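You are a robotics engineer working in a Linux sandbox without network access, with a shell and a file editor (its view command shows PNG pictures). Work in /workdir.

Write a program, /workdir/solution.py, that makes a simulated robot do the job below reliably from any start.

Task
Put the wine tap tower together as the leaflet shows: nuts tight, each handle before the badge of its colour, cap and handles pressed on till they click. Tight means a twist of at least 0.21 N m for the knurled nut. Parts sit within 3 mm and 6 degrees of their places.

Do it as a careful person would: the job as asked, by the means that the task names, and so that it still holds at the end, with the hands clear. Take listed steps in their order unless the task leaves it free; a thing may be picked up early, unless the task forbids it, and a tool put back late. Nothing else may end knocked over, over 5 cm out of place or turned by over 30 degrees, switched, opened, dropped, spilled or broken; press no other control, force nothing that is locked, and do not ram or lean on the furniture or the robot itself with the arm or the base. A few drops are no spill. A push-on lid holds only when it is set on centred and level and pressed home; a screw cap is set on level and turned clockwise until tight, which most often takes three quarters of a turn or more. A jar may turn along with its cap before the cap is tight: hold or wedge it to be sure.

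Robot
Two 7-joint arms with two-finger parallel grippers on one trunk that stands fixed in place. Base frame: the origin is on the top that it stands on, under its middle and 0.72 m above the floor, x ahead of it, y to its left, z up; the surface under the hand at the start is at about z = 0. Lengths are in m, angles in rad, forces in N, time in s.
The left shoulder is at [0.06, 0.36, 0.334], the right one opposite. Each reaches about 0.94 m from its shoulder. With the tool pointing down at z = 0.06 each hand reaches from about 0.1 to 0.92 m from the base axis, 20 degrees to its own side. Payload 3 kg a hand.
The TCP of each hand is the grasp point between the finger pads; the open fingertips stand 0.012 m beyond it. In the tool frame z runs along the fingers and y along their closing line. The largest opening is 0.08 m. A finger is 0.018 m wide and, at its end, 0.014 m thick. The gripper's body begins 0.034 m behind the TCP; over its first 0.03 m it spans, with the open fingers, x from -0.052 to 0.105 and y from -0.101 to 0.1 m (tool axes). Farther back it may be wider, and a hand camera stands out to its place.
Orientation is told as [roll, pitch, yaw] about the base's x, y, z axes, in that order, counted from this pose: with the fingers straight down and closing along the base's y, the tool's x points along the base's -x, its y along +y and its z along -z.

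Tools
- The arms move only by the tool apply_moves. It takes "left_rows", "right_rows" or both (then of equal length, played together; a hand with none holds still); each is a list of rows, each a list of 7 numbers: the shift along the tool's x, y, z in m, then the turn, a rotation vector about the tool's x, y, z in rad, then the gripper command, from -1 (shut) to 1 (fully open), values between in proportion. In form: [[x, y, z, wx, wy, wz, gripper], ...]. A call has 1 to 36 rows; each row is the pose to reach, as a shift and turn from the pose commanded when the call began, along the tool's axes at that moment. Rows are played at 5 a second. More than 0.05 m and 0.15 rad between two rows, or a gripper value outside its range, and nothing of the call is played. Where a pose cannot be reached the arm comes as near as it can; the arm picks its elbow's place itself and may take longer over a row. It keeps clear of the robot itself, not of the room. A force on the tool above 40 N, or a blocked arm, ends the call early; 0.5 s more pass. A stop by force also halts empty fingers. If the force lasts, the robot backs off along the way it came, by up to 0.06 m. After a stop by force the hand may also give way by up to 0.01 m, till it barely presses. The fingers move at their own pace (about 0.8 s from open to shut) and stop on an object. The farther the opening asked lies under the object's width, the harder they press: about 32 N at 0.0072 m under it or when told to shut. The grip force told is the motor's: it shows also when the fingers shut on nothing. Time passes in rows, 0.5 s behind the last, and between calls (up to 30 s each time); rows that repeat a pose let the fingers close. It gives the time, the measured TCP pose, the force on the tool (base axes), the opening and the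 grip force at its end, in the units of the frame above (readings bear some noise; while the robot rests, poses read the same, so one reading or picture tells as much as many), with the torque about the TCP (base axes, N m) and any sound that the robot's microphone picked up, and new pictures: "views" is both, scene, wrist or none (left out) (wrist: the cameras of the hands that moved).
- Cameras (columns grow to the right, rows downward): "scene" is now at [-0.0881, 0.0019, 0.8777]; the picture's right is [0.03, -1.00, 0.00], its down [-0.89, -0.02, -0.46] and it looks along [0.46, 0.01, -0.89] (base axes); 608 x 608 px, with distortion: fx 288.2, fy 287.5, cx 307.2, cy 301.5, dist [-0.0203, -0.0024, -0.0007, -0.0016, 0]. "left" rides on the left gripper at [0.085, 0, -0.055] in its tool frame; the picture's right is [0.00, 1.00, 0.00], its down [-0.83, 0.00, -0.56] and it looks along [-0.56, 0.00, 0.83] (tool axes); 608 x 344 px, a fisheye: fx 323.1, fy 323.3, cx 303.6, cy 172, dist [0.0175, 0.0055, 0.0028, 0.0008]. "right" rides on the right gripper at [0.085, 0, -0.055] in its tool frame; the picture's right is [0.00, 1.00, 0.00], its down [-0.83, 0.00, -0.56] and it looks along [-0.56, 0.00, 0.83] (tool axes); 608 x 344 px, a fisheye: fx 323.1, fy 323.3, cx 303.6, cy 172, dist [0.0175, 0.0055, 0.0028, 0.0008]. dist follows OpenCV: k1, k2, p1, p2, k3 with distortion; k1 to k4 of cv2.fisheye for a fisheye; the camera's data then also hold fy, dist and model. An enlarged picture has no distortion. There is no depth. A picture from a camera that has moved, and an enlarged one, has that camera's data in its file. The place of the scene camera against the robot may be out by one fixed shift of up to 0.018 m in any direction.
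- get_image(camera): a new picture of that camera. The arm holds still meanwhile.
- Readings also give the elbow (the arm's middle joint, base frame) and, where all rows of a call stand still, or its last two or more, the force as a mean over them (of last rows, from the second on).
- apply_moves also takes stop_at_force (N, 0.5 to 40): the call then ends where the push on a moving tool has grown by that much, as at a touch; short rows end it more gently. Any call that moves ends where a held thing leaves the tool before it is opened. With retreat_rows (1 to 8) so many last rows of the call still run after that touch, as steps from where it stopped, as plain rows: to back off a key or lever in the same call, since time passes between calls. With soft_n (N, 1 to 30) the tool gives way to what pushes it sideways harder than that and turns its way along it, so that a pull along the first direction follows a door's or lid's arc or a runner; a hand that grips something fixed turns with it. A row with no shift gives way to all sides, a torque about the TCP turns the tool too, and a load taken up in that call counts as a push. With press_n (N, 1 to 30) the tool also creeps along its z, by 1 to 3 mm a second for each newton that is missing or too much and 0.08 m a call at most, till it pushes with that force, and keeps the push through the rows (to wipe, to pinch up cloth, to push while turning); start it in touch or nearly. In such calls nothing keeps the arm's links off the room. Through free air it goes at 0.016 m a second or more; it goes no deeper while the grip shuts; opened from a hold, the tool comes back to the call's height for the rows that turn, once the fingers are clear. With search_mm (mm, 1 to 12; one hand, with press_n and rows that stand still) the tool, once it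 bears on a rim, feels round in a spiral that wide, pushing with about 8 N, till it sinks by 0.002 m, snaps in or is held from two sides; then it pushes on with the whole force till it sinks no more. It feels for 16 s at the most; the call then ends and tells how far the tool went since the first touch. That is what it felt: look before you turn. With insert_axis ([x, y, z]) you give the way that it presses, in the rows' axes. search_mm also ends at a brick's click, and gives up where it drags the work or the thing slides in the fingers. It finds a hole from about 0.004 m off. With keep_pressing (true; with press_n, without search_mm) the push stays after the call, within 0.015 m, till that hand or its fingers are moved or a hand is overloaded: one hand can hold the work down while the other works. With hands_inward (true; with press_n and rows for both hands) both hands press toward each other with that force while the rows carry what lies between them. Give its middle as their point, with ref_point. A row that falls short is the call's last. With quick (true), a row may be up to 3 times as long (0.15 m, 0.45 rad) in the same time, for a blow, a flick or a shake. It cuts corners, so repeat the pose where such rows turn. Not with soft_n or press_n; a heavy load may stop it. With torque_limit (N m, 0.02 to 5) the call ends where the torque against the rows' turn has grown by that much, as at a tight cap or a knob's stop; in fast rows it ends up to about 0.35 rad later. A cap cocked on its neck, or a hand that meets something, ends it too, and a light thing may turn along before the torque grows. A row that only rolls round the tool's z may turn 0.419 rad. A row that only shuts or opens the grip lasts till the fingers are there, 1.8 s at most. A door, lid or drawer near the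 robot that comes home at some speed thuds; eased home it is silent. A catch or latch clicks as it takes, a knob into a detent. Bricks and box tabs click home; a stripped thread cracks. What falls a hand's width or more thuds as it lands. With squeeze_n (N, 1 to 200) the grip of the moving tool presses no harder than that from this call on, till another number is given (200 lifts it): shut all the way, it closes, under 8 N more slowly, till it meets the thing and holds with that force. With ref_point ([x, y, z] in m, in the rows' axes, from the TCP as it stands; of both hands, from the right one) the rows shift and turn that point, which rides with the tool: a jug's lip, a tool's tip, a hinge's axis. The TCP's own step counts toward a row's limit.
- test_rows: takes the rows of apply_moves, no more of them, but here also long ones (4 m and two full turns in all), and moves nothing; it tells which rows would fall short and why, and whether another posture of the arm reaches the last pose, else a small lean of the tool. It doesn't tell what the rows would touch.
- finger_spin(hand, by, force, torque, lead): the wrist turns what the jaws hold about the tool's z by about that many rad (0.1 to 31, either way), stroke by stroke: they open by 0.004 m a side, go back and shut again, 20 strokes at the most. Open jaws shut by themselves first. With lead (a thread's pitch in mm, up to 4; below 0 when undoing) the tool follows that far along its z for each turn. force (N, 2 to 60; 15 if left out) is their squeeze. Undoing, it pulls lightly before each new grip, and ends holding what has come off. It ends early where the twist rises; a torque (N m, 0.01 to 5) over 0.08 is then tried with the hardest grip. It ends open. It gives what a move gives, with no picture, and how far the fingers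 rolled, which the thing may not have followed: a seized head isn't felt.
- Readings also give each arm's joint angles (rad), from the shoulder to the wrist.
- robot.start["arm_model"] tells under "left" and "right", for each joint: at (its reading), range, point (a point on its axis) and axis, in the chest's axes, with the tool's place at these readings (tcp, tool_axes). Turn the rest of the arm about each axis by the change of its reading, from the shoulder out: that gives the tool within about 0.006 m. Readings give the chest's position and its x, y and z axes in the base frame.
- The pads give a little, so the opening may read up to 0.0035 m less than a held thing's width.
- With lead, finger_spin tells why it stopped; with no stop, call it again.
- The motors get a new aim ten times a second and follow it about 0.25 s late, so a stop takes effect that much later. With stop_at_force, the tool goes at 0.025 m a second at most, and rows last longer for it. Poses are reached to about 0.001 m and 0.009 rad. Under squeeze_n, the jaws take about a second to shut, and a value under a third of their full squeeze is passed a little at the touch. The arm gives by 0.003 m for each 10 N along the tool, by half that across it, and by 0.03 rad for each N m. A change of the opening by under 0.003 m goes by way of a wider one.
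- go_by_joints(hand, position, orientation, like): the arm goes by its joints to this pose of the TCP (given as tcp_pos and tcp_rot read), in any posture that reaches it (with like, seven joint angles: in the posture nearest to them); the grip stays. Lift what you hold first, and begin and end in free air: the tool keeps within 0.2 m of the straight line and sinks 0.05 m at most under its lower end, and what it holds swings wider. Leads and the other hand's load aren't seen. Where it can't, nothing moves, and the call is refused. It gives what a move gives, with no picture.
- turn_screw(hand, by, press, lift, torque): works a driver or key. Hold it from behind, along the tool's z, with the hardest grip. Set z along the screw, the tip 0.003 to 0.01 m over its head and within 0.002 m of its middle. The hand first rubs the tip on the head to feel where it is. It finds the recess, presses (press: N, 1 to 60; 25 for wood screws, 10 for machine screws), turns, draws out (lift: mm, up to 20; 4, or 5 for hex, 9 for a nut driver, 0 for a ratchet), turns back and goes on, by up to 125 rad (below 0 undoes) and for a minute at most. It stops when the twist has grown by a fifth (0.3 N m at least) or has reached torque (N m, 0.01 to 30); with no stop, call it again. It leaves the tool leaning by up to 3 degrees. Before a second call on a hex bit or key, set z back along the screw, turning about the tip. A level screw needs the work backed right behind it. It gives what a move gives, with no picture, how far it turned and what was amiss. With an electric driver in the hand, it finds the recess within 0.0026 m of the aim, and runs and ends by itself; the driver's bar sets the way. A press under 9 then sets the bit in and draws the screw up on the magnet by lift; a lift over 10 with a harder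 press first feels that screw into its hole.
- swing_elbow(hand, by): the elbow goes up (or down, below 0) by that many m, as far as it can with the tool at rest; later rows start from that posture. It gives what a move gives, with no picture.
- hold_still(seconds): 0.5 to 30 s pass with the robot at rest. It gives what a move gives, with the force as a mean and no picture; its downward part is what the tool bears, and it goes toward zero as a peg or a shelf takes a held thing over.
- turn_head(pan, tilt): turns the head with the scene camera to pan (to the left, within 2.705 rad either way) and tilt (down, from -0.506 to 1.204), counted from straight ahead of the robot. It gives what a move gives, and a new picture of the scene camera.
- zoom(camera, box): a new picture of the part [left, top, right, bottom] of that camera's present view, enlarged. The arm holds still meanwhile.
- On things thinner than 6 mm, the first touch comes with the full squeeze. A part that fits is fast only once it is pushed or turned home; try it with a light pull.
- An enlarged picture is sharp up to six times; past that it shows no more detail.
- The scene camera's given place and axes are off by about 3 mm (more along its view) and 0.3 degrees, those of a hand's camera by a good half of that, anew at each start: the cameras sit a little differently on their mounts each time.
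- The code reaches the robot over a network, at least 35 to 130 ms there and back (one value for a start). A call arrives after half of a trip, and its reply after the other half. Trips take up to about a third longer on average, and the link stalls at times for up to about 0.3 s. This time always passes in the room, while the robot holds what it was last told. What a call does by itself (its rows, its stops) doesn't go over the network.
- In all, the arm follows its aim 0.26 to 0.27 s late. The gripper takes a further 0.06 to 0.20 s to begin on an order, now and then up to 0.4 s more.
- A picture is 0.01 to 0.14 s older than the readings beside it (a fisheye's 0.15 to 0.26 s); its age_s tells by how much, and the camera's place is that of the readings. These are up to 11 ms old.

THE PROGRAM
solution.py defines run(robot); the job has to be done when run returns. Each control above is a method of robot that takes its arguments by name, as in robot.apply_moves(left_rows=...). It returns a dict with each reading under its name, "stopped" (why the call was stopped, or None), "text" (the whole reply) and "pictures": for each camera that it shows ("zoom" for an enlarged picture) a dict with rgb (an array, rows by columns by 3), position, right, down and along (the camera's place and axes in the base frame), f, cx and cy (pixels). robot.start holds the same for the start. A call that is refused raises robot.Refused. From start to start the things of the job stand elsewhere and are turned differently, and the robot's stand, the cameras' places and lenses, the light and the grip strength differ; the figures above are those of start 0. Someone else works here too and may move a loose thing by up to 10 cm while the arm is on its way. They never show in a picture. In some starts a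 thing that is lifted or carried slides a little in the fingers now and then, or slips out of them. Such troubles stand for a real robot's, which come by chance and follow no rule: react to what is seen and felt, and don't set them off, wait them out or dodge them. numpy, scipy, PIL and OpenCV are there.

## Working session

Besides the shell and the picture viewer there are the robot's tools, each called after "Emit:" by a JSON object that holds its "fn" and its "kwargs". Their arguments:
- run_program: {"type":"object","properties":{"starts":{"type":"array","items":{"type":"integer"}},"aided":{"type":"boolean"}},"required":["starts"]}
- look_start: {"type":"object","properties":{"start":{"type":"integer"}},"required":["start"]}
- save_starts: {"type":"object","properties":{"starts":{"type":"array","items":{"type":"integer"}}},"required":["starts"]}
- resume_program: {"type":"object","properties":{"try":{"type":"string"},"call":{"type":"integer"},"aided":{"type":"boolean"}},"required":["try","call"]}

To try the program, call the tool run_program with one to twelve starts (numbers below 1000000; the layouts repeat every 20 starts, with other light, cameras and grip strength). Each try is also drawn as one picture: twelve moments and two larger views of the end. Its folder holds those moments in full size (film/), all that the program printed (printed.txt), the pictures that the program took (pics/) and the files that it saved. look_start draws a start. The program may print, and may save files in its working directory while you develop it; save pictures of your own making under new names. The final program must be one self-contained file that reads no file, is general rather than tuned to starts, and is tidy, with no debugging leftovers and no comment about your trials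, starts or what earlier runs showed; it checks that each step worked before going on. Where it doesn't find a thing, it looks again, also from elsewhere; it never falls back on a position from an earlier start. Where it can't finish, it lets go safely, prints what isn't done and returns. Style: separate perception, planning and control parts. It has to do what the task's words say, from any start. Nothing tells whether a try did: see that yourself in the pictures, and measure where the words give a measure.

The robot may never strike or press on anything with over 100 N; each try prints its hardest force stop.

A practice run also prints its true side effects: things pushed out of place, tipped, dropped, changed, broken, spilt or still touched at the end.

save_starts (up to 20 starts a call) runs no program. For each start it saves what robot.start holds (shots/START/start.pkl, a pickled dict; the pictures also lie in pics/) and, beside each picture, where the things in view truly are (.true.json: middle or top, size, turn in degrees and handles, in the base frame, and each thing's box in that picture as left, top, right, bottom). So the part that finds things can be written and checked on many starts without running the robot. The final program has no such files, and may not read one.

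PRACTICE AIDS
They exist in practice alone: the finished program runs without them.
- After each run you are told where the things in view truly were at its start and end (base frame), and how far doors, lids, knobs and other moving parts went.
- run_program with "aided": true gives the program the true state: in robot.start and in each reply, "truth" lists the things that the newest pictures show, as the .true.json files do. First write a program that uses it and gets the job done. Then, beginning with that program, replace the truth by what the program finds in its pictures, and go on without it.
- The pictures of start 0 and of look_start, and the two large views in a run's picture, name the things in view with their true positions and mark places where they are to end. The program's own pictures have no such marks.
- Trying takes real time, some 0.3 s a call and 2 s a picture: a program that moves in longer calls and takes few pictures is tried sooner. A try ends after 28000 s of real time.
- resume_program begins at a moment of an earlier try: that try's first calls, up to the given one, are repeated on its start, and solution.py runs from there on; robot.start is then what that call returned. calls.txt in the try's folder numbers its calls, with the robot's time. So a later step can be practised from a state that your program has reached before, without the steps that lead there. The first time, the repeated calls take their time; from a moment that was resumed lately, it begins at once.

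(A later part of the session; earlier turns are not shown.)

```bash
cd /workdir && cat src/d_plan.py
```

```text
# ======================================================================================
# Planning
# ======================================================================================

def tube(start, end, radius, spacing=0.006):
    length = np.linalg.norm(end - start)
    profile = np.array([(0, 0), (radius, 0), (radius, length), (0, length)])
    return start + skin(profile, spacing) @ frame_along(unit(end - start)).T


def ball(middle, radius):
    angles = np.linspace(0, math.pi, 9)
    return middle + skin(radius * np.stack([np.sin(angles), -np.cos(angles)], axis=1), 0.02)


def block(origin, axes, low, high, spacing=0.006):
    lines = [np.linspace(a, b, math.ceil((b - a) / spacing) + 1) for a, b in zip(low, high)]
    return origin + grid(*lines) @ axes.T


class World:
    """What is known of the room: the points of all fixed things, the loose parts and the mounted ones."""

    GIVE = 0.003        # flat supports count as this much lower, since the fingertips must come close to them

    def __init__(self, reaches, head):
        self.robot = [tube(reach.shoulder * [1, 1, 0], reach.shoulder, 0.085, 0.015) for reach in reaches.values()]
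        self.robot.append(tube(np.zeros(3), head + 0.08 * UP, 0.06, 0.02))
        self.shoulders = {hand: ball(reach.shoulder, 0.125) for hand, reach in reaches.items()}
        self.resting = {hand: reach.skin_at_rest() for hand, reach in reaches.items()}
        self.tower, self.holders, self.loose, self.mounted = [], [], [], []

    def set_tower(self, tower):
        axes, self.tower = tower.axes, []
        back, left = axes[:, 0], axes[:, 1]
        for tap in tower.taps:
            rim = tap.foot
            self.tower += [tube(rim - 0.015 * UP, rim, 0.011, 0.004), tube(rim - 0.05 * UP, rim - 0.012 * UP, 0.015),
                           tube(rim - 0.027 * UP, rim - 0.027 * UP + 0.07 * back, 0.016),
                           block(rim, axes, (-0.041, -0.008, -0.078), (-0.024, 0.008, -0.035)),
                           block(rim, axes, (-0.030, -0.008, -0.050), (-0.010, 0.008, -0.028)),
                           block(rim, axes, (0.052, -0.037, -0.012), (0.060, 0.037, 0.025))]
        top = tower.column.foot
        base, bar = top * [1, 1, 0], top - 0.054 * UP
        self.tower += [tube(base, top, 0.038, 0.008), tube(bar - 0.176 * left, bar + 0.176 * left, 0.034, 0.008),
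                       tube(base, base + 0.005 * UP, 0.056, 0.008),
                       block(base, axes, (-0.222, -0.182, 0.018 - self.GIVE), (-0.060, 0.182, 0.018 - self.GIVE), 0.008)]

    def add_holders(self, tower):
        """The trays, which are where the parts stand in them. Behind the levers the leaflet leans back on its stand."""
        standing = [part for part in self.loose if part.tilt < 0.1]
        levers = [part.foot * [1, 1, 0] for part in standing if part.kind is LEVER]
        handles = [part.foot * [1, 1, 0] for part in standing if part.kind.shape is HANDLE_SHAPE]
        plate = TRAY_HEIGHT - self.GIVE
        axes = row_axes(levers, tower.axes)
        for spot in levers:
            peg = spot - 0.080 * axes[:, 0]
            self.holders += [block(spot, axes, (-0.104, -0.026, plate), (0.024, 0.026, plate)),
                             block(spot, axes, (-0.015, -0.026, 0.016), (0.015, 0.026, 0.022), 0.005),
                             tube(peg + TRAY_HEIGHT * UP, peg + (0.016 - self.GIVE / 2) * UP, 0.0078, 0.003),
                             tube(peg + 0.016 * UP, peg + 0.024 * UP, 0.004, 0.003)]
        if levers:
            slope = turn(0.53 * axes[:, 1]) @ axes
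            self.holders.append(block(np.mean(levers, axis=0) + 0.036 * axes[:, 0], slope, (0, -0.2, 0), (0, 0.3, 0.3), 0.012))
        axes = row_axes(handles, tower.axes)
        for spot in handles:
            self.holders += [block(spot, axes, (-0.104, -0.026, plate), (0.124, 0.026, plate)),
                             tube(spot + TRAY_HEIGHT * UP, spot + 0.022 * UP, 0.012, 0.004)]
        self.holders += [tube(part.foot, part.foot + 0.009 * UP, 0.041) for part in standing if part.kind is CAP]

    def obstacles(self, hand=None, without=None):
        """All points but those of one body; if they are for a hand, also its own shoulder and the other arm at rest."""
        bodies = [body.place(body.kind.shape.skin) for body in self.loose + self.mounted if body is not without]
        arms = [self.shoulders[name] if name == hand else self.resting[name] for name in self.resting if hand]
        return cKDTree(np.concatenate(self.robot + self.tower + self.holders + bodies + arms))


def row_axes(spots, usual):
    """Back, left and up of a row of holders."""
    if len(spots) < 2:
        return usual
    left = np.linalg.svd(np.array(spots) - np.mean(spots, axis=0))[2][0]
    left = left * np.sign(left @ usual[:, 1])
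    return np.stack([np.cross(left, UP), left, UP], axis=1)


def to_hand(body, position, axes):
    return replace(body, foot=(body.foot - position) @ axes, axis=body.axis @ axes, sunk=0.0)


def from_hand(load, position, axes):
    return replace(load, foot=position + axes @ load.foot, axis=axes @ load.axis)


def placing_pose(load, foot, yaw, axis=UP):
    """The pose of the hand in which its load has its foot there and lies along that axis."""
    lean = math.atan2(load.axis[0], -load.axis[2])
    pose = np.array([0, 0, 0, yaw, lean + math.atan2(axis[0] * math.cos(yaw) + axis[1] * math.sin(yaw), axis[2])])
    return shifted(pose, foot - tool_axes(pose) @ load.foot)


def between(start, end, step, angle=0.13):
    """Poses from start (left out) to end, no farther apart than that."""
    change = offset(end, start)
    count = max(1, math.ceil(np.linalg.norm(change[:3]) / step), math.ceil(np.linalg.norm(change[3:]) / angle))
    return list(np.linspace(start, start + change, count + 1)[1:])


AMPLE = 0.04            # more room than this is not measured
BENCH = 0.605           # the arms keep within this of the robot's middle, as a wall may stand beside the bench
YAWS = span(3.0, 0.2)
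CORNERS = grid([0, 1], [0, 1], [0, 1])[:, None]


def hand_room(position, axes, opening, obstacles, load=None):
    """The least distance of the hand and its load from the obstacles, the table and the sides of the bench."""
    low, high = hand_blocks(opening)
    corners = low + CORNERS * (high - low)
    corners = position + np.concatenate([corners, corners * [1, -1, 1]]) @ axes.T
    gap = min(AMPLE, corners[..., 2].min() + World.GIVE, BENCH - np.abs(corners[..., 1]).max())
    local = (obstacles.data - position) @ axes
    local = local[(np.abs(local[:, 1]) < 0.146) & (np.abs(local[:, 0] - 0.02) < 0.13) & (np.abs(local[:, 2] + 0.035) < 0.155)]
    if not len(local):
        return gap
    if load is not None:
        heights = (local - load.middle) @ load.axis
        radii = np.linalg.norm(local - load.middle - heights[:, None] * load.axis, axis=1)
        gap = min(gap, np.hypot(np.maximum(np.abs(heights) - load.kind.shape.height / 2, 0),
                                np.maximum(radii - load.kind.shape.radius, 0)).min())
    local[:, 1] = np.abs(local[:, 1])
    outside = np.maximum(np.maximum(low[:, None] - local, local - high[:, None]), 0)
    return min(gap, math.sqrt(np.einsum("bnk,bnk->bn", outside, outside).min()))


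def room_at(poses, opening, obstacles):
    return min(hand_room(pose[:3], tool_axes(pose), opening, obstacles) for pose in poses)


@dataclass(eq=False)
class Stance:
    """A pose of the hand with the joint angles in which the arm takes it, and how ill they suit the arm."""
    pose: np.ndarray
    joints: np.ndarray
    strain: float = 0.0


class Reach:
    """The build of one arm. Each joint turns the axis of the joint before it into that of the joint after it."""

    UPPER_ARM, FOREARM, ELBOW, WRIST, HAND = 0.316, 0.384, 0.0825, 0.088, 0.207
    SWINGS = span(1.2, 0.075)       # of the wrist round the hand's axis, from the side that faces the shoulder
    RADII = np.array([0.062, 0.062, 0.063, 0.06, 0.05, 0.047, 0.06, 0.056, 0.054, 0.05, 0.05])

    def __init__(self, model, chest):
        self.shoulder = np.array(model["point"][1]) + chest
        self.limits = np.array(model["range"])
        self.mirror = math.copysign(1, model["axis"][0][2])
        self.senses = np.where(np.arange(7) % 2, 1, self.mirror)
        self.rest = self.unswung(np.array([*(self.shoulder + [0.42, 0, 0.46]), 0.0, -0.7]))

    def postures(self, pose):
        """The joint angles for a pose, one row for each swing; not numbers where there are none."""
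        _, across, along = tool_axes(pose).T
        end = pose[:3] - self.HAND * along
        wrist = swung(unit(np.cross(along, self.shoulder - end)), along, self.SWINGS[:, None])
        aside = np.cross(wrist, along)
        back = self.shoulder - end - self.WRIST * aside
        stretch, back = np.sqrt(dot(back, back)), unit(back)

        def splay(bone, other):
            """The angle between a bone and the line from shoulder to wrist."""
            cosine = (stretch ** 2 + bone ** 2 - other ** 2) / (2 * stretch * math.hypot(bone, self.ELBOW))
            return np.arccos(cosine) + math.atan2(self.ELBOW, bone)

        with np.errstate(invalid="ignore"):
            up, out = -dot(back, along), dot(back, aside)
            bend = np.arctan2(out, up) - np.arccos(np.cos(splay(self.FOREARM, self.UPPER_ARM)) / np.hypot(up, out))
            forearm = swung(along, wrist, -bend)
            elbow = unit(np.cross(forearm, back))
            upper_arm = swung(-back, elbow, -splay(self.UPPER_ARM, self.FOREARM))
        shoulder = unit(np.cross(UP, upper_arm) + 1e-6 * elbow)
        shoulder *= np.sign(dot(shoulder, elbow))
        axes = np.stack(np.broadcast_arrays([0, 1, 0], UP, shoulder, upper_arm, elbow, forearm, wrist, along, across), axis=1)
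        before, own, after = axes[:, :-2], axes[:, 1:-1], axes[:, 2:]
        angles = np.arctan2(dot(np.cross(before, after), own), dot(before, after))[..., 0] * self.senses
        middle = self.limits.mean(axis=1)
        return middle + wrapped(angles - middle)

    def unswung(self, pose):
        return Stance(pose, self.postures(pose)[len(self.SWINGS) // 2])

    def build(self, joints):
        """For each row of joint angles: the tool's place, its axes, and the middles of balls that cover the arm."""
        axes = [np.array([0.0, 1.0, 0.0]), UP]
        for angle in (joints * self.senses).T:
            axes.append(swung(axes[-2], axes[-1], angle[:, None]))
        upper_arm, elbow_axis, forearm, wrist_axis, along, across = axes[3:]
        elbow = self.shoulder + self.UPPER_ARM * upper_arm + self.ELBOW * np.cross(elbow_axis, upper_arm)
        wrist = elbow + self.FOREARM * forearm - self.ELBOW * np.cross(elbow_axis, forearm)
        end = wrist - self.WRIST * np.cross(wrist_axis, along)
        bulge = self.mirror * wrist_axis
        balls = [elbow + 0.055 * elbow_axis, elbow - 0.055 * elbow_axis, wrist - 0.30 * forearm, wrist - 0.22 * forearm,
                 wrist - 0.16 * forearm + 0.06 * bulge, wrist - 0.08 * forearm + 0.08 * bulge, wrist + 0.07 * bulge, wrist,
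                 end, end - 0.04 * along, end + 0.06 * along]
        return end + self.HAND * along, np.stack([np.cross(across, along), across, along], axis=-1), np.stack(balls, axis=1)

    def skin_at_rest(self):
        """Points all over shoulder, arm and hand, with some margin."""
        position, axes, balls = (each[0] for each in self.build(self.rest.joints[None]))
        return np.concatenate([tube(self.shoulder - [0, 0.135, 0], self.shoulder + [0, 0.135, 0], 0.065, 0.015),
                               tube(self.shoulder, balls[:2].mean(axis=0), 0.08, 0.02), *map(ball, balls, self.RADII + 0.02),
                               block(position, axes, (-0.07, -0.12, -0.15), (0.125, 0.12, 0.025), 0.025)])

    def arm_room(self, balls, obstacles):
        gaps = np.minimum(balls[..., 2], BENCH - np.abs(balls[..., 1]))
        gaps = np.minimum(gaps, obstacles.query(balls, distance_upper_bound=AMPLE + self.RADII.max())[0])
        return np.minimum((gaps - self.RADII).min(axis=1), AMPLE)

    def slack(self, joints):
        return np.minimum(joints - self.limits[:, 0], self.limits[:, 1] - joints).min(axis=-1)

    def stances(self, poses, obstacles):
        """The stances for the first pose from which the arm can go on to the others, the easiest first."""
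        postures = np.array([self.postures(pose) for pose in poses])
        slack = self.slack(postures).min(axis=0)
        swings, postures, slack = self.SWINGS[slack > 0.04], postures[:, slack > 0.04], slack[slack > 0.04]
        if not len(swings):
            return []
        room = np.min([self.arm_room(self.build(joints)[2], obstacles) for joints in postures], axis=0)
        strains = (0.4 * np.abs(swings) + 0.15 * np.abs(postures[0, :, 2]) + 3 * np.maximum(0.16 - slack, 0)
                   + 25 * np.maximum(0.025 - room, 0))
        return [Stance(poses[0], postures[0, index], strains[index]) for index in np.argsort(strains) if room[index] > 0.005]

    def stance_like(self, pose, other):
        """The stance for a pose that differs least from the other one, or None."""
        postures = self.postures(pose)
        postures = postures[self.slack(postures) > 0.04]
        return Stance(pose, postures[np.linalg.norm(postures - other.joints, axis=1).argmin()]) if len(postures) else None


class Router:
    """Finds a way aside, up, across and down, on each leg of which all joints turn evenly."""

    LEAST_HEIGHT = 0.17     # of the hand on its way across: over any part that stands on the table
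    ASIDE = [np.zeros(5)] + [np.array([*(distance * heading), 0, pitch]) for distance, pitch in ((0, 0.3), (0.035, 0), (0.07, 0), (0.07, 0.3))
                             for heading in headings(8 if distance else 1, math.pi / 2)]

    def __init__(self, reach, opening, obstacles, load=None):
        self.reach, self.opening, self.obstacles, self.load = reach, opening, obstacles, load
        self.known, self.ends = {}, []
        self.barred = []    # stances that the arm did not get to

    def rooms(self, joints):
        """The tool's place and the room round arm, hand and load, for each row of joint angles in turn."""
        for angles, position, axes, balls in zip(joints, *self.reach.build(joints)):
            key = angles.round(4).tobytes()
                self.known[key] = min(self.reach.arm_room(balls[None], self.obstacles)[0],
                                      hand_room(position, axes, self.opening, self.obstacles, self.load))
            yield position, self.known[key]

    def free(self, start, end, margin):
        """Whether a leg keeps that margin; near the ends of the way it need only be no worse off than they are."""
        if any(np.abs(end.joints - stance.joints).max() < 0.12 for stance in self.barred):
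            return False
        count = math.ceil(max(np.linalg.norm(end.pose[:3] - start.pose[:3]) / 0.012, np.abs(end.joints - start.joints).max() / 0.06))
        floor = min(start.pose[2], end.pose[2]) - 0.035
        for position, room in self.rooms(np.linspace(start.joints, end.joints, count + 1)[1:]):
            near_ends = min(there - 0.0015 + 0.15 * np.linalg.norm(position - place) for place, there in self.ends)
            if position[2] < floor or room < min(margin, max(near_ends, 1e-4 if self.ends[0][1] > 0.001 else near_ends)):
                return False
        return True

    def climb(self, end, height, margin):
        if end.pose[2] >= height:
            return [end]
        for shift in self.ASIDE:
            way = [end]
            for pose in [end.pose + shift] * bool(shift.any()) + [shifted(end.pose + shift, (height - end.pose[2]) * UP)]:
                way.append(self.reach.stance_like(pose, way[-1]))
                if way[-1] is None or not self.free(*way[-2:], margin):
                    break
            else:
                return way
        return None

    def route(self, start, goal):
        """The stances that lead from start (left out) to goal, or None."""
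        self.ends = list(self.rooms(np.array([start.joints, goal.joints])))
        if self.ends[1][1] <= 0 or goal in self.barred:
            return None
        for margin in (0.02, 0.012, 0.006):
            for height in np.arange(np.clip(min(start.pose[2], goal.pose[2]), self.LEAST_HEIGHT, 0.45), 0.5, 0.04):
                up = self.climb(start, height, margin)
                down = up and self.climb(goal, height, margin)
                if down and self.free(up[-1], down[-1], margin):
                    return up[1:] + down[::-1]
        return None


@dataclass
class Seat:
    """Where a part belongs: the place of its foot, the middle of the rim or tip that it meets first, and how deep it is hidden."""
    kind: Kind
    foot: np.ndarray
    mouth: np.ndarray
    sunk: float = 0.0

    @property
    def body(self):
        return Body(self.kind, self.foot, sunk=self.sunk)

    def way_in(self, load, yaw):
        """Poses of the hand with its load well over the mouth, close over it, just past it, and home."""
        feet = self.mouth + 0.028 * UP, self.mouth + 0.005 * UP, self.mouth - (self.kind.bore + 0.003) * UP, self.foot
        return [placing_pose(load, foot, yaw) for foot in feet]

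    def catches(self, part):
        """Whether the part is so far in, or on, that it stays there when it is let go."""
        return part.foot[2] + self.kind.bore < self.mouth[2] - 0.010

    def holds(self, part):
        return part.foot[2] > self.foot[2] - 0.005 and level_gap(part.foot, self.foot) < 0.01


@dataclass
class Grasp:
    """How a hand takes a part: at that pose, coming from the one above it."""
    part: Body
    pose: np.ndarray
    above: np.ndarray
    cost: float
    hand: str = ""
    stance: Stance = None       # in which the arm stood above the part

    @property
    def load(self):
        return to_hand(self.part, self.pose[:3], tool_axes(self.pose))

    def resembles(self, other):
        change = offset(self.pose, other.pose)
        return self.hand == other.hand and np.linalg.norm(change[:3]) < 0.015 and np.linalg.norm(change[3:] * [1, 2]) < 0.5


def opening_for(kind):
    return kind.grip_width + (0.0075 if kind in (WASHER, NUT) else 0.011)


def grasp_pose(part, yaw, pitch):
    """The pads go round the part's grip, but their tips stay above what it rests on."""
    pose = np.array([*part.at(part.kind.grip_height), yaw, pitch])
    pose[:3] -= 0.002 * tool_axes(pose)[:, 2]
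    tips = pose[2] - 0.012 * math.cos(pitch) - 0.009 * abs(math.sin(pitch))
    pose[2] += max(0.0, lowest(part) + 0.001 - tips)
    return pose


def grasps(part, obstacles):
    """The ways in which a hand has room to take the part."""
    opening, top = opening_for(part.kind), part.place(part.kind.shape.skin)[:, 2].max()
    heading = math.atan2(part.axis[1], part.axis[0])
    yaws = YAWS if part.tilt < 0.1 else wrapped(heading + (np.array([[0], [math.pi]]) + span(0.3, 0.1)).ravel())
    for yaw, pitch in grid(yaws, np.arange(-4, 8) / 10):
        pose = grasp_pose(part, yaw, pitch)
        grasp = Grasp(part, pose, shifted(pose, max(0.036, top + 0.026 - pose[2]) * UP), 0.0)
        axis = grasp.load.axis
        lean, skew = math.atan2(axis[0], -axis[2]), abs(axis[1])
        if skew < 0.16 and abs(lean) < 1.25 and room_at([pose], opening, obstacles) > 0.0008:
            room = room_at([pose, *between(pose, grasp.above, 0.012)], opening, obstacles)
            grasp.cost = (abs(lean - 0.15) + 0.3 * abs(pitch) + 0.15 * abs(yaw) + 4 * skew + 250 * max(0.0, 0.004 - room)
                          + 40 * max(0.0, 0.010 - room))
            if room > 0.0008:
                yield grasp


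def easiest_first(options, reaches, world):
    """The grasps that their arms can reach, each with its stance. An arm's strain is only worked out where it may matter."""
    obstacles = {hand: world.obstacles(hand) for hand in reaches}
    queue = [(option.cost, index, None) for index, option in enumerate(options)]
    heapq.heapify(queue)
    while queue:
        cost, index, stance = heapq.heappop(queue)
        option = options[index]
        if stance is not None:
            yield option, stance
        else:
            for stance in reaches[option.hand].stances([option.above, option.pose], obstacles[option.hand])[:1]:
                heapq.heappush(queue, (cost + stance.strain, index, stance))


def seat_stances(load, seat, reach, obstacles, near):
    """The stances over the seat from which the hand can put its load in and let go; the best first, and yaws near that one."""
    options = []
    for yaw in [near, *YAWS]:
        way = seat.way_in(load, yaw)
        room = room_at(way, opening_for(seat.kind), obstacles)
        for stance in reach.stances([way[0], way[-1]], obstacles)[:1] if room > 0.0008 else ():
            options.append((stance.strain + 0.1 * abs(wrapped(yaw - near)) + 0.1 * abs(yaw) + 100 * max(0.0, 0.008 - room), stance))
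    return [stance for _, stance in sorted(options, key=lambda option: option[0])]


def stroke_range(place, opening, reach, obstacles):
    """The yaw from which the upright hand is free to turn clockwise farthest there, and how far."""
    roll = reach.unswung(np.array([*place, 0.0, 0.0])).joints[6]
    sweeps, run = [], []
    for angle in np.arange(reach.limits[6, 0] + 0.3, reach.limits[6, 1] - 0.3, 0.1)[::int(reach.mirror)]:
        yaw = wrapped(reach.mirror * (roll - angle))
        free = room_at([np.array([*place, yaw, 0.0])], opening, obstacles) > 0.004
        run = [*run[-29:], yaw] if free else []
        if len(run) > 5:
            sweeps.append((len(run), -abs(run[len(run) // 2]), run[0]))
    if not sweeps:
        raise Trouble("there is no room to turn the nut")
    length, _, first = max(sweeps)
    return first, 0.1 * (length - 1)


def vantages(target, obstacles, mount):
    """Poses from which the hand's camera looks down on the target."""
    for distance, height in ((0.07, 0.41), (0.13, 0.41), (0.2, 0.38)):
        for heading in headings(8, math.pi / 2)[[2, 6, 0, 4, 1, 7, 3, 5]]:
            eye = target * [1, 1, 0] + distance * heading + height * UP
            pose = np.array([0, 0, 0, 0, 0.47 + math.atan2(eye[0] - target[0], height)])
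            pose[:3] = eye - tool_axes(pose) @ mount
            sight = np.linspace(eye, target + 0.25 * (eye - target), 30)
            if room_at([pose], 0.08, obstacles) > 0.02 and obstacles.query(sight)[0].min() > 0.012:
                yield pose
```

```bash
cd /workdir && cat src/e_ctrl.py dev/hook.py dev/build.sh
```

```text
# ======================================================================================
# Control
# ======================================================================================

class Dropped(Exception):
    """A part has left the fingers."""

    def __init__(self, part):
        super().__init__(f"the {part.kind.name} slipped out of the fingers")
        self.part = part


class Link:
    """Calls the robot, and keeps its latest readings and what it has heard."""

    def __init__(self, robot):
        self.robot, self.readings, self.sounds = robot, dict(robot.start), []

    def call(self, name, **arguments):
        try:
            reply = getattr(self.robot, name)(**arguments)
        except self.robot.Refused as refusal:
            raise Trouble(f"{name} was refused: {refusal}") from refusal
        self.readings.update(reply)
        self.sounds += [line for line in reply.get("text", "").splitlines() if line.startswith("heard")]
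        return reply


class Arm:
    """One arm with its gripper. load is the part that it holds, in the tool's axes."""

    SHUT = 0.0
    DOWNWARD = np.diag([-1.0, 1.0, -1.0])       # the tool's axes from which the robot counts its turns

    def __init__(self, link, name):
        self.link, self.name = link, name
        start = link.robot.start
        self.reach = Reach(start["arm_model"][name], np.array(start["chest position"]))
        self.opening, self.load = self.width, None

    def reading(self, what):
        return self.link.readings[f"{self.name}_{what}"]

    @property
    def position(self):
        return np.array(self.reading("tcp_pos"))

    @property
    def axes(self):
        return Rotation.from_euler("xyz", self.reading("tcp_rot")).as_matrix() @ self.DOWNWARD

    @property
    def pose(self):
        axes = self.axes
        return np.array([*self.position, math.atan2(-axes[0, 1], axes[1, 1]), math.atan2(axes[2, 0], -axes[2, 2])])

    @property
    def stance(self):
        return Stance(self.pose, np.array(self.reading("joint angles")))

    @property
    def width(self):
        return self.reading("width")

    @property
    def carried(self):
        return from_hand(self.load, self.position, self.axes)

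    def order(self, name, **arguments):
        """One call that moves this arm. Returns why it was stopped, if it was."""
        stopped = self.link.call(name, **arguments)["stopped"] or ""
        if "left the tool" in stopped:
            self.link.call("hold_still", seconds=1.5)
        if self.load is not None and self.width < self.load.kind.grip_width / 2:
            lost, self.load = self.carried, None
            raise Dropped(lost)
        return stopped

    def go_by_joints(self, stance):
        angles = Rotation.from_matrix(tool_axes(stance.pose) @ self.DOWNWARD).as_euler("xyz")
        return self.order("go_by_joints", hand=self.name, position=stance.pose[:3].tolist(), orientation=angles.tolist(),
                          like=stance.joints.tolist())

    def travel(self, route):
        """Goes from stance to stance. Returns the one that it could not get to, if any; it then stands in the one before."""
        for stance in route:
            before = self.stance
            try:
                stopped = self.go_by_joints(stance)
            except Trouble:
                return stance
            if "left the tool" in stopped:
                stopped = self.go_by_joints(stance)
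            if stopped or np.linalg.norm(self.position - stance.pose[:3]) > 0.01:
                self.go_by_joints(before)
                return stance
        return None

    def rows(self, poses):
        position, axes = self.position, self.axes
        turns = Rotation.from_matrix([axes.T @ tool_axes(pose) for pose in poses]).as_rotvec()
        return [[*((pose[:3] - position) @ axes).tolist(), *vector.tolist(), self.grip_command()] for pose, vector in zip(poses, turns)]

    def grip_command(self):
        return float(np.clip(self.opening / 0.04 - 1, -1, 1))

    def play(self, rows, **options):
        return self.order("apply_moves", **{f"{self.name}_rows": rows}, views="none", **options)

    def hold(self, count=1, **options):
        return self.play([[0.0] * 6 + [self.grip_command()]] * count, **options)

    def set_fingers(self, opening, **options):
        if opening != self.opening or options:
            self.opening = opening
            self.hold(**options)

    def move(self, goal):
        """Goes a short, straight way through free air."""
        stopped = self.play(self.rows(between(self.pose, goal, 0.012)))
        if np.linalg.norm(self.position - goal[:3]) > 0.012:
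            raise Trouble(f"the {self.name} hand did not get through: {stopped or 'it fell short'}")

    def settle(self, pose, tolerance=0.0005):
        """Comes to a nearby pose as exactly as the joints allow."""
        for _ in range(5):
            miss = offset(self.pose, pose)
            if math.hypot(*miss[:2]) < tolerance and abs(miss[2]) < 2 * tolerance and np.abs(miss[3:]).max() < 0.012:
                return
            self.move(pose)

    def feel(self, goals, step=0.003, force=3.0):
        """Creeps through the poses until the tool meets something. Returns whether it did."""
        poses = [pose for a, b in zip([self.pose, *goals], goals) for pose in between(a, b, step)]
        return any(self.play(self.rows(poses[first:first + 36]), stop_at_force=force) for first in range(0, len(poses), 36))

    def press(self, force, **options):
        self.hold(4, press_n=force, insert_axis=(-UP @ self.axes).tolist(), **options)

    def can_reach(self, goal):
        reply = self.link.call("test_rows", **{f"{self.name}_rows": self.rows(between(self.pose, goal, 0.012))})
        return "would fall short" not in reply["text"]

    def roll(self, angle, step, **options):
        """Turns the upright tool clockwise, following a thread. Returns how far, and whether the twist stopped it."""
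        halfway = self.pose[3] - angle / 2
        angles = np.linspace(0, angle, math.ceil(abs(angle) / step) + 1)[1:].tolist()
        stopped = self.play([[0.0, 0.0, THREAD_LEAD * turned / (2 * math.pi), 0.0, 0.0, turned, self.grip_command()] for turned in angles],
                            **options)
        return angle / 2 + wrapped(halfway - self.pose[3]), "torque" in stopped




# ---- dev hook
import time as _time, pickle as _pickle, traceback as _tb
np.set_printoptions(precision=4, suppress=True, linewidth=200)
LIMIT=1800
_S = dict(n=0, link=None, job=None, log=[])
def _p(*a):
    l=_S['link']; print(f"[{_S['n']:4d} {l.readings['clock'] if l else 0:6.1f}]", *a)
def _mm(v): return np.round(np.asarray(v)*1000,1).tolist()
def _truth(body):
    tr=_S['link'].readings.get('truth') or []
    c=[t for t in tr if body.kind.name.split()[-1] in t['name']]
    if not c: return ''
    t=min(c,key=lambda t:np.linalg.norm(np.array(t['centre'])-body.middle))
    return f" | err {_mm(body.middle-t['centre'])} ttilt {t.get('tilt')}"
def _b(body): return 'None' if body is None else f"{body.kind.name} {_mm(body.middle)} tilt {math.degrees(body.tilt):.1f} sc {body.score:.2f}"+_truth(body)
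def _draw(v,bodies,tag):
    im=v.rgb.copy()
    for b,col in zip(bodies,[(0,255,255)]*99 if tag in('survey',) else [(255,0,0),(0,255,255)]):
        if b is None: continue
        pts,n=v.outline(b)
        for u in v.pixel(pts): cv2.circle(im,tuple(int(round(x*8)) for x in u),8,col,-1,cv2.LINE_AA,3)
    cv2.imwrite(f"d{_S['n']:04d}_{tag}.jpg",im[...,::-1])
def _wrap(owner,name,after=None,before=None):
    f=getattr(owner,name) if not isinstance(owner,dict) else owner[name]
    def g(*a,**k):
        if before: before(*a,**k)
        t=_time.process_time(); r=f(*a,**k)
        if after: after(r,_time.process_time()-t,*a,**k)
        return r
    if isinstance(owner,dict): owner[name]=g
    else: setattr(owner,name,g)
def _call_after(r,dt,link,name,**k):
    _S['n']+=1;_S['link']=link
    if r.get('clock',0)>LIMIT: raise SystemExit
    for l in r.get('text','').splitlines():
        if l.startswith('heard') or 'out of reach' in l or (l.startswith('stopped') and 'by as much' not in l and 'torque grew' not in l and 'it sank' not in l): _p('   >',l[:170])
_wrap(Link,'call',_call_after)
def _save(tag,*a):
    def flat(x):
        if isinstance(x,Body): return ('B',x.kind.name,x.foot,x.axis,x.sunk,x.score)
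        if isinstance(x,View):
            arm=_S['job'].active
            return ('V',cv2.imencode('.png',x.rgb)[1],x.focus,x.centre,x.eye,x.axes,arm.position,arm.axes,arm.width)
        if isinstance(x,list): return [flat(y) for y in x]
        return x
    _pickle.dump([flat(x) for x in a]+[_S['link'].readings.get('truth')],open(f"k{_S['n']:04d}_{tag}.pkl",'wb'))
G=globals()
_wrap(G,'calibrate',lambda r,dt,*a:_p('calib',_mm(r[0]),_mm(r[1].foot)))
_wrap(G,'find_again',lambda r,dt,b,v:(_p('  again',_b(r),'moved',r and _mm(r.middle-b.middle)),_draw(v,[b,r],'again'),_save('again',b,v,r)))
_wrap(G,'find_mounted',lambda r,dt,b,v:(_p('  mounted',_b(r),'d',_mm(r.foot-b.foot)),_draw(v,[b,r],'mounted'),_save('mounted',b,v,r)))
_wrap(G,'find_in_hand',lambda r,dt,b,v,p,ax,bias:(_p('  inhand',_b(r),'d',_mm(r.foot-b.foot)),_draw(v,[b,r],'inhand'),_save('inhand',b,v,r)))
def _fp(r,dt,views,kinds,fallen):
    if kinds: _draw(views[0],r,'survey'); _save('survey'+'F'*fallen,list(views),list(r))
_wrap(G,'find_parts',_fp)
def _sv(r,dt,job,spot,fallen=()):
    _p('survey',_mm(spot),f'{dt:.1f}s')
    for b in job.world.loose:
        if level_gap(b.middle,spot)<0.2: _p('     ',_b(b))
_wrap(Job,'survey',_sv)
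_wrap(Job,'choose',lambda r,dt,job,seat:_p('choose',r.hand,r.part.kind.name,np.round(r.pose,3),f'cost {r.cost:.2f} {dt:.1f}s'))
_wrap(Job,'measure_tower',lambda r,dt,job:_p('tower',[_mm(t.foot) for t in job.tower.taps],_mm(job.tower.column.foot),job.tower.colours))
def _feel(r,dt,arm,goals,**k):
    if r or arm.load is not None and k.get('force',3)<5: _p('  feel',r,'tcp',_mm(arm.position),'foot',arm.load and _mm(arm.carried.foot),'F',arm.reading('contact_force'),'w',arm.width)
_wrap(Arm,'feel',_feel)
_wrap(Arm,'press',lambda r,dt,arm,f,**k:_p('  press',f,k,'foot',arm.load and _mm(arm.carried.foot),'F',arm.reading('contact_force')))
def _roll(r,dt,arm,a,s,torque_limit=None):
    t=torque_limit
    if t is None: return
    _S['turned']=_S.get('turned',0)+r[0]
    if r[1] or s<0.1: _p(f"  roll {r[0]:.2f} {r[1]} lim {t:.2f} total {_S['turned']:.1f} T {arm.reading('wrist_torque')[2]}",[(t['centre'][2],t['yaw']) for t in arm.link.readings.get('truth') or [] if 'nut' in t['name'] and level_gap(t['centre'],arm.position)<0.02])
_wrap(Arm,'roll',_roll)
_wrap(G,'stroke_range',lambda r,dt,*a:(_S.update(turned=0),_p('  strokes',np.round(r,2))))
_wrap(Job,'__init__',lambda r,dt,job,robot:_S.update(job=job,link=job.link))
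_rows=Arm.rows
def _rows2(arm,poses): _S['goal']=poses[-1]; _S['np']=len(poses); return _rows(arm,poses)
Arm.rows=_rows2
def _play_before(arm,rows,**k): _S['t0']=arm.link.readings['clock']
def _play_after(r,dt,arm,rows,**k):
    g=_S.pop('goal',None)
    if g is None and _S.get('missed') is not None: _p('     then',_mm(offset(arm.pose,_S['missed'])[:3]))
    _S['missed']=None
    if g is not None and not r:
        m=offset(arm.pose,g); T=arm.link.readings['clock']-_S['t0']
        if np.linalg.norm(m[:3])>0.007 or np.linalg.norm(m[3:])>0.03: _S['missed']=g; _p('   miss',arm.name,_mm(m[:3]),np.round(m[3:],3),'goal',np.round(g,3),f'rows {len(rows)} T {T:.1f}',np.round(arm.reading('joint angles'),2))
_wrap(Arm,'play',_play_after,_play_before)
_wrap(Arm,'can_reach',lambda r,dt,*a:_S.pop('goal',None))
def _gbj(r,dt,arm,st):
    j=np.array(arm.reading('joint angles'))
    if r or np.abs(j-st.joints).max()>0.25: _p('   gbj',arm.name,r,np.round(st.pose,3),np.round(st.joints,2),np.round(j,2))
_wrap(Arm,'go_by_joints',_gbj)
_wrap(Arm,'travel',lambda r,dt,arm,route:r and _p('   barred',arm.name,np.round(r.pose,3),np.round(r.joints,2),'from',np.round(arm.pose,3),np.round(arm.stance.joints,2)))
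def _ra(r,dt,job,arm,stances):
    if not r or dt>5: _p('   reach_any',arm.name,r,len(stances),f'{dt:.1f}s',stances and np.round(stances[0].pose,3))
_wrap(Job,'reach_any',_ra)
_run=run
def run(robot):
    try: _run(robot)
    except SystemExit: pass
    except Exception: print(''.join(l for l in _tb.format_exc().splitlines(True) if '~~' not in l and '^^' not in l and 'in g' not in l and '_time.process' not in l)[-1200:])
    _p('END cpu',round(_time.process_time()))
    print('\n'*400,' '*3000)
#!/bin/bash
cd /workdir; cat src/[a-f]_*.py > solution.py; [ "$1" = final ] || cat dev/hook.py >> solution.py; python3 -m py_compile solution.py && wc -l solution.py
```

```bash
cd /workdir && cat src/f_job.py
```

```text
# ======================================================================================
# The job
# ======================================================================================

class Job:
    ATTEMPTS = 8
    TIGHT = 0.32        # N m, half as much again as is asked

    def __init__(self, robot):
        self.link = Link(robot)
        self.arms = {name: Arm(self.link, name) for name in ("left", "right")}
        self.cameras = Cameras(self.link, self.arms)
        self.reaches = {hand: arm.reach for hand, arm in self.arms.items()}
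        self.world = World(self.reaches, np.array(robot.start["pictures"]["scene"]["position"]))
        self.tower, self.active = None, None
        self.levers = {}        # by the number of the tap
        self.hints = []         # places where something was lost
        self.failures = []      # grasps that did not work

    # ---------------------------------------------------------------- getting about

    def reach_any(self, arm, stances):
        """Brings the arm into the first of these stances to which it finds a way. Returns whether there was one."""
        router = Router(arm.reach, max(arm.opening, arm.width), self.world.obstacles(arm.name), arm.load)
        for stance in stances:
            while len(router.barred) < 12 and (route := router.route(arm.stance, stance)):
                barred = arm.travel(route)
                if barred is None:
                    return True
                router.barred.append(barred)
        return False

    def reach(self, arm, *poses):
        """Brings the hand to the first pose, in a stance that suits the others as well."""
        return self.reach_any(arm, arm.reach.stances(poses, self.world.obstacles(arm.name))[:6:2])

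    def go(self, arm, *poses):
        if not self.reach(arm, *poses):
            raise Trouble(f"there is no free way for the {arm.name} hand")

    def rest(self, arm):
        if np.abs(arm.pose - arm.reach.rest.pose).max() > 0.02:
            self.go(arm, arm.reach.rest.pose)

    def use(self, hand):
        """That hand's arm, with the other one out of its way."""
        for arm in self.arms.values():
            if arm.name != hand:
                self.rest(arm)
        self.active = self.arms[hand]
        return self.active

    def nearest_hand(self, place):
        return min(self.arms, key=lambda hand: level_gap(self.arms[hand].reach.shoulder, place))

    def look(self, arm, target, radius, known=()):
        arm.hold(2)
        return self.cameras.view(arm.name, target, radius, known)

    def look_at(self, arm, body, margin):
        """A close picture of a part."""
        shape = body.kind.shape
        stems = [lever for lever in self.levers.values() if body.kind in (WASHER, NUT) and level_gap(lever.foot, body.foot) < 0.01]
        return self.look(arm, body.at((body.sunk + shape.height) / 2), margin + math.hypot(shape.radius, 0.4 * shape.height), stems)

    # ---------------------------------------------------------------- getting to know the room

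    def find_tower(self):
        for pan in (0.0, 0.5, -0.5):
            self.cameras.turn_head(pan, 1.1)
            for ahead, aside in ((0.4, 0.0), (0.4, 0.2), (0.4, -0.2), (0.6, 0.0)):
                tower = find_tower(self.cameras.view("scene", turn(pan * UP) @ [ahead, aside, TAP_HEIGHT], 0.27))
                if tower:
                    return tower
        raise Trouble("the tower is not to be seen")

    def calibrate_on(self, tap):
        """Looks at a tap from several sides with the nearer hand. Corrects that hand's camera, and returns the tap."""
        arm = self.use(self.nearest_hand(tap.foot))
        side = math.copysign(1, arm.reach.shoulder[1])
        self.go(arm, np.array([*(tap.foot + 0.14 * UP), 0.0, 0.45]))
        views = [self.look(arm, tap.foot, 0.045)]
        rims = sweep(views[0], tap, 0.6)
        if not rims:
            raise Trouble(f"the {arm.name} hand's camera does not find the tap")
        tap = rims[0]
        for yaw, pitch, height in ((0.0, 0.6, 0.075), (0.0, 0.1, 0.06), (0.8, 0.0, 0.075), (-1.2, 0.25, 0.08), (-2.5, 0.0, 0.075)):
            if self.reach(arm, np.array([*(tap.foot + height * UP), yaw * side, pitch])):
                views.append(self.look(arm, tap.foot, 0.02))
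        self.cameras.errors[arm.name], tap = calibrate(views, tap, [0.002] * 3 + [0.003] * 3, [0.02, 0.02, FIXED])
        return tap

    def measure_rim(self, rim):
        arm = self.use(self.nearest_hand(rim.foot))
        for height, yaw in ((0.09, 0.0), (0.13, 0.5)):
            self.go(arm, np.array([*(rim.foot + height * UP), yaw, 0.4]))
            view = self.look(arm, rim.foot, rim.kind.shape.radius + 0.015)
            start = best_shift(rim, [view], grid(span(0.008, 0.0005), span(0.008, 0.0005), [0]), 0.0005)
            fit = refine(start, [view], [0.002, 0.002, FIXED, FIXED, FIXED, FIXED])
            if fit.score > 0.6:
                return fit
        raise Trouble(f"a {rim.kind.name} is not where the others say")

    def measure_tower(self):
        for arm in self.arms.values():
            self.rest(arm)
        rough = self.find_tower()
        self.world.set_tower(rough)
        first, last = self.calibrate_on(rough.taps[0]), self.calibrate_on(rough.taps[-1])
        taps = [replace(first, foot=foot) for foot in np.linspace(first.foot, last.foot, 4)]
        tower = replace(rough, taps=taps)
        middle = (first.foot + last.foot) / 2 + tower.axes @ [COLUMN_SETBACK, 0, COLUMN_HEIGHT - TAP_HEIGHT]
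        tower.column = replace(rough.column, foot=middle)
        self.world.set_tower(tower)
        tower.taps[1:3] = [self.measure_rim(tap) for tap in taps[1:3]]
        tower.column = self.measure_rim(tower.column)
        self.world.set_tower(tower)
        self.tower = tower

    def overview(self, kinds, fallen):
        """Where the head's camera sees what may be parts of these kinds, the likeliest first."""
        for arm in self.arms.values():
            self.rest(arm)
        spots = grid([-0.1], [0.34, -0.34, 0.0], [0]) if not fallen else grid([-0.2, 0.05], [0.17, -0.17, 0.5, -0.5], [0])
        found = []
        for spot in self.tower.column.foot * [1, 1, 0] + spots @ self.tower.axes.T:
            found += candidates(self.cameras.view("scene", spot, 0.2), kinds, fallen, 0.55)
        return apart(found)

    def survey(self, spot, fallen=()):
        """Looks at the parts round a spot from two places. fallen: the kinds that may also lie on their sides."""
        arm = self.use(self.nearest_hand(spot))
        spot, views = spot * [1, 1, 0] + 0.02 * UP, []
        fallen = {*fallen, *(part.kind for part in self.world.loose if part.tilt > 0.8)}
        for pose in vantages(spot, self.world.obstacles(), self.cameras.lenses[arm.name][1]):
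            if (not views or np.linalg.norm(pose[:3] - arm.position) > 0.09) and self.reach(arm, pose):
                arm.set_fingers(0.08)
                views.append(self.look(arm, spot, 0.17))
            if len(views) == 2:
                break
        else:
            return

        def covered(part):
            return part.middle[2] < 0.1 and all(view.shows(view.pixel(part.middle), 1.3 * part.kind.shape.radius * view.scale(part.middle))
                                                for view in views)

        found = find_parts(views, [kind for kind in KINDS if kind not in fallen], False) + find_parts(views, fallen, True)
        self.world.loose = apart([part for part in found if covered(part)] + [part for part in self.world.loose if not covered(part)])

    def take_stock(self):
        sightings = [body.middle for body in self.overview(KINDS, False) if body.score > 0.72]
        while sightings:
            group = [place for place in sightings if level_gap(place, sightings[0]) < 0.25]
            spot = (np.min(group, axis=0) + np.max(group, axis=0)) / 2
            self.survey(spot)
            sightings = [place for place in sightings[1:] if level_gap(place, spot) > 0.125]
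        self.world.add_holders(self.tower)

    def loose(self, kind):
        return [part for part in self.world.loose if part.kind is kind]

    def search(self, kind):
        """Looks for a part of this kind: where one was lost, and then all over the table."""
        def spots():
            while self.hints:
                yield self.hints.pop()
            yield from (body.middle for body in self.overview([kind], True)[:5])
            yield from self.tower.column.foot + grid([-0.15, -0.3], [0.1, -0.1, 0.32, -0.32], [0]) @ self.tower.axes.T

        for spot in spots():
            self.survey(spot, [kind])
            if self.loose(kind):
                return
        raise Trouble(f"no {kind.name} is to be found")

    # ---------------------------------------------------------------- moving one part

    def choose(self, seat):
        """The best grasp with which to bring some part of the right kind to the seat."""
        options = []
        for part in list(filter(seat.holds, self.loose(seat.kind))) or self.loose(seat.kind):
            for grasp in grasps(part, self.world.obstacles(without=part)):
                for hand, arm in self.arms.items():
                    option = replace(grasp, hand=hand)
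                    option.cost += (2 * level_gap(part.middle, arm.reach.shoulder) + level_gap(part.middle, seat.foot)
                                    + 4 * max(0.0, 0.85 - part.score) + 2 * sum(map(option.resembles, self.failures)))
                    options.append(option)
        for grasp, stance in islice(easiest_first(options, self.reaches, self.world), 30):
            reach, others = self.reaches[grasp.hand], self.world.obstacles(grasp.hand, without=grasp.part)
            empty = Router(reach, opening_for(seat.kind), self.world.obstacles(grasp.hand))
            laden = Router(reach, seat.kind.grip_width, others, grasp.load)
            ends = seat_stances(grasp.load, seat, reach, others, grasp.pose[3])[:2]
            if any(laden.route(stance, end) for end in ends) and empty.route(self.arms[grasp.hand].stance, stance):
                return grasp
        raise Trouble(f"no hand can bring a {seat.kind.name} to its place")

    def confirm(self, arm, part):
        """The part as the hand sees it from just above, provided that the plan for it still holds."""
        seen = find_again(part, self.look_at(arm, part, 0.012))
        self.world.loose.remove(part)
        if seen is None:
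            self.hints.append(part.middle)
            raise Trouble(f"the {part.kind.name} is no longer where it was")
        if np.linalg.norm((seen.middle - part.middle) * [1, 1, 0.6]) > 0.003 or seen.axis @ part.axis < 0.96:
            self.world.loose.append(seen)
            raise Trouble(f"the {part.kind.name} lies otherwise than it seemed to")
        return seen

    def pick(self, arm, grasp):
        kind = grasp.part.kind
        arm.set_fingers(opening_for(kind))
        self.go(arm, grasp.above, grasp.pose)
        if not arm.can_reach(grasp.pose):
            raise Trouble(f"the {arm.name} arm cannot come down to the {kind.name}")
        part = self.confirm(arm, grasp.part)
        self.hints.append(part.middle)
        pose = grasp_pose(part, *grasp.pose[3:])
        above = pose + grasp.above - grasp.pose
        arm.settle(above)
        grasp.pose, grasp.stance = pose, arm.stance
        if arm.feel([pose], step=0.004):
            if arm.position[2] > pose[2] + 0.0025:
                arm.move(above)
                raise Trouble(f"the fingers met something on their way round the {kind.name}")
            pose[2] = arm.position[2] + 0.001
        arm.settle(pose)
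        load = to_hand(part, arm.position, arm.axes)
        arm.set_fingers(Arm.SHUT, squeeze_n=200)
        if abs(arm.width - kind.grip_width) > 0.003:
            arm.set_fingers(opening_for(kind))
            arm.move(above)
            raise Trouble(f"the fingers did not close on the {kind.name}")
        axis = unit(load.axis * [1, 0, 1])
        arm.load = replace(load, foot=load.at(kind.grip_height) * [1, 0, 1] - kind.grip_height * axis, axis=axis)
        if arm.feel([above], step=0.005, force=15):
            raise Trouble(f"the {kind.name} is stuck")
        self.hints.pop()

    def check_load(self, arm, bias):
        """Sees how the part sits in the fingers now. Returns how far that moves its foot."""
        view = self.look_at(arm, arm.carried, 0.014)
        seen = find_in_hand(arm.carried, view, arm.position, arm.axes, bias)
        moved = np.linalg.norm(seen.foot - arm.carried.foot)
        if seen.score < (0.25 if moved < 0.002 else 0.4):
            raise Trouble(f"the {seen.kind.name} sits badly in the fingers")
        arm.load = to_hand(seen, arm.position, arm.axes)
        return moved

    def insert(self, arm, seat, bias):
        """Lowers the load into the seat. Returns whether it got home; if not, it is drawn out again."""
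        for _ in range(3):
            if not self.reach_any(arm, seat_stances(arm.load, seat, arm.reach, self.world.obstacles(arm.name), arm.pose[3])[:4]):
                raise Trouble(f"there is no way to bring the {seat.kind.name} over its place")
            if self.check_load(arm, bias) < 0.004:
                break
        waiting, close, entered, home = seat.way_in(arm.load, arm.pose[3])
        beyond = shifted(home, -0.005 * UP)
        self.link.sounds.clear()
        arm.settle(waiting)
        if not arm.feel([close], step=0.005):
            arm.settle(close)
            arm.feel([entered, beyond], step=0.0025)

        def short():
            return arm.position[2] - home[2] > (0.005 if seat.kind.clicks else 0.002) and not self.clicked()

        for reach in (3, 5):
            if short():
                before = arm.position[2]
                arm.press(4, search_mm=reach)
                if before - arm.position[2] > 0.0015 and short():
                    arm.feel([beyond], step=0.0025)
            if not seat.kind.clicks and seat.catches(arm.carried):
                return True
        if seat.kind.clicks and (not short() or seat.catches(arm.carried)) and self.click_home(arm):
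            return True
        arm.feel([shifted(arm.pose, (waiting[2] - arm.position[2]) * UP)], step=0.005, force=15)
        return False

    def clicked(self):
        return any("snap" in sound or "click" in sound for sound in self.link.sounds)

    def click_home(self, arm):
        for force in (12, 20, 28):
            arm.press(force)
            if self.clicked():
                return True
        return False

    def let_go(self, arm, kind):
        arm.load = None
        arm.set_fingers(opening_for(kind))
        arm.move(shifted(arm.pose, 0.05 * UP))

    def put_back(self, arm, grasp):
        """Sets the load down as it was found."""
        if not self.reach_any(arm, [grasp.stance]):
            self.go(arm, shifted(grasp.stance.pose, 0.03 * UP))
        arm.settle(grasp.stance.pose)
        arm.feel([shifted(grasp.pose, -0.004 * UP)])
        self.let_go(arm, grasp.part.kind)

    def deliver(self, seat):
        """Takes a part to the seat. Returns the place where it was let go or lost."""
        while self.hints and self.loose(seat.kind):
            self.survey(self.hints.pop(), [seat.kind])
        if not self.loose(seat.kind):
            self.search(seat.kind)
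        grasp = self.choose(seat)
        arm = self.use(grasp.hand)
        self.failures.append(grasp)
        try:
            try:
                self.pick(arm, grasp)
                if not any(self.insert(arm, seat, bias) for bias in (0.3, 0.12, 0.0)):
                    raise Trouble(f"the {seat.kind.name} does not go home")
            except Trouble as trouble:
                if arm.load is None:
                    raise
                print(f"  {trouble}")
                self.put_back(arm, grasp)
                return grasp.part.middle
        except Dropped as drop:
            print(f"  {drop}")
            arm.set_fingers(opening_for(seat.kind))
            self.link.call("hold_still", seconds=3)
            return drop.part.middle
        self.failures.pop()
        self.let_go(arm, seat.kind)
        return seat.foot

    def inspect(self, body):
        """The part at or over that place on the tower, looked for from several sides; None if it is not there."""
        arm, seen = self.active, None
        for yaw in (None, 0.0, 0.9, -0.9):
            if yaw is not None and not self.reach(arm, np.array([*(body.tip + 0.06 * UP), yaw, 0.25])):
                continue
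            view = self.look_at(arm, body, 0.018)
            fit = find_mounted(body, view)
            if fit.score > SEEN and view.coloured(fit) > 0.2:
                if in_place(fit, body):
                    return fit
                seen = fit if fit.foot[2] > body.foot[2] else seen
        return seen

    def mount(self, seat):
        """Brings a part to its seat, trying again after mishaps. Returns it as it then sits."""
        for _ in range(self.ATTEMPTS):
            try:
                self.link.sounds.clear()
                place = self.deliver(seat)
                seen = self.inspect(seat.body) if level_gap(place, seat.foot) < 0.03 else None
                if seen is None:
                    self.hints.append(place)
                elif in_place(seen, seat.body) and (self.clicked() or not seat.kind.clicks):
                    self.world.mounted.append(seen)
                    return seen
                else:
                    self.world.loose.append(seen)
                print(f"  the {seat.kind.name} is not in its place")
            except Trouble as trouble:
                print(f"  {trouble}")
                if self.active.load is not None:
                    raise
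        raise Trouble(f"the {seat.kind.name} could not be put on")

    # ---------------------------------------------------------------- screwing

    def screw_down(self, arm, nut, down):
        """Turns a nut in strokes with a light grip, then with the full one. Returns whether it withstood the twist twice running."""
        opening = opening_for(NUT)
        first, stroke = stroke_range(down.tip, opening + 0.002, arm.reach, self.world.obstacles(without=nut))

        def grip(height, force):
            arm.set_fingers(opening)
            back = wrapped(first - arm.pose[3] - stroke / 2) + stroke / 2
            if back > 0.1:
                arm.roll(-back, 0.4)
            arm.settle(np.array([*nut.foot[:2], height, first, 0.0]), 0.0007)
            arm.set_fingers(Arm.SHUT, squeeze_n=force)
            if abs(arm.width - NUT.grip_width) > 0.003:
                raise Trouble("the nut is not between the fingers")

        self.go(arm, *(np.array([*(nut.tip + rise * UP), yaw, 0.0]) for rise, yaw in ((0.04, first), (0, first), (0, first - stroke))))
        turned, proofs = 0.0, 0
        try:
            while turned < 40 and proofs < 2:
                height = max(nut.tip[2] - THREAD_LEAD * turned / (2 * math.pi), down.tip[2])
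                if not proofs:
                    grip(height, 10)
                    angle, stiff = arm.roll(stroke, 0.2, torque_limit=0.11)
                    turned += angle
                    if not stiff and turned < 23:
                        continue
                grip(height, 200)
                angle, stiff = arm.roll(0.6, 0.02, torque_limit=self.TIGHT + float(np.clip(arm.reading("wrist_torque")[2], 0, 0.08)))
                turned += angle
                proofs = proofs + 1 if stiff else 0
        finally:
            self.let_go(arm, NUT)
        return proofs == 2

    def tighten(self, nut):
        down = nut.moved(-THREAD_LENGTH * UP)
        for _ in range(3):
            try:
                tight = self.screw_down(self.active, nut, down)
            except Trouble as trouble:
                print(f"  {trouble}")
                tight = False
            seen = self.inspect(down)
            if seen is not None:
                nut.foot = np.array([*down.foot[:2], seen.foot[2]])
                if tight and in_place(seen, down):
                    return
        raise Trouble("the nut does not screw down tight")

    # ---------------------------------------------------------------- the leaflet's steps

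    def on_tap(self, kind, number):
        rim = self.tower.taps[number].foot
        if kind is LEVER:
            return Seat(kind, rim + kind.seat * UP, rim, -kind.seat - 0.001)
        return Seat(kind, rim + kind.seat * UP, self.levers[number].tip)

    def fit_cap(self):
        rim = self.tower.column.foot
        self.mount(Seat(CAP, rim + CAP.seat * UP, rim, CAP.sunk))

    def fit_lever(self, number):
        self.levers[number] = self.mount(self.on_tap(LEVER, number))

    def fit_washer(self, number):
        self.mount(self.on_tap(WASHER, number))

    def fit_nut(self, number):
        seat = self.on_tap(NUT, number)
        nut = self.mount(seat)
        nut.foot, nut.axis = seat.foot, UP
        self.tighten(nut)

    def fit_handle(self, number):
        self.mount(self.on_tap(HANDLES[self.tower.colours[number]], number))

    def steps(self):
        """The name of each step, and what does it."""
        yield "the cap", self.fit_cap
        parts = (("lever", self.fit_lever), ("washer", self.fit_washer), ("nut", self.fit_nut))
        for fits, numbers in ((parts, (0,)), (parts, (1, 2, 3)), ((("handle", self.fit_handle),), (0, 1, 2, 3))):
            for name, fit in fits:
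                for number in numbers:
                    yield f"the {name} of tap {number + 1}", partial(fit, number)

    def withdraw(self, arm):
        """Lowers what the hand may still hold until it rests on something, lets go and takes the hand away."""
        try:
            if arm.load is not None:
                arm.feel([shifted(arm.pose, -lowest(arm.carried) * UP)], step=0.005)
                self.let_go(arm, arm.load.kind)
            self.rest(arm)
        except (Trouble, Dropped) as trouble:
            print(f"  {trouble}")

    def run(self):
        to_do = dict(self.steps())
        try:
            self.measure_tower()
            self.take_stock()
            for name in list(to_do):
                to_do[name]()
                del to_do[name]
                print(f"done: {name}")
        except Trouble as trouble:
            print(f"stopped: {trouble}")
            print(f"not done: {', '.join(to_do)}")
        for arm in self.arms.values():
            self.withdraw(arm)


def run(robot):
    Job(robot).run()
```

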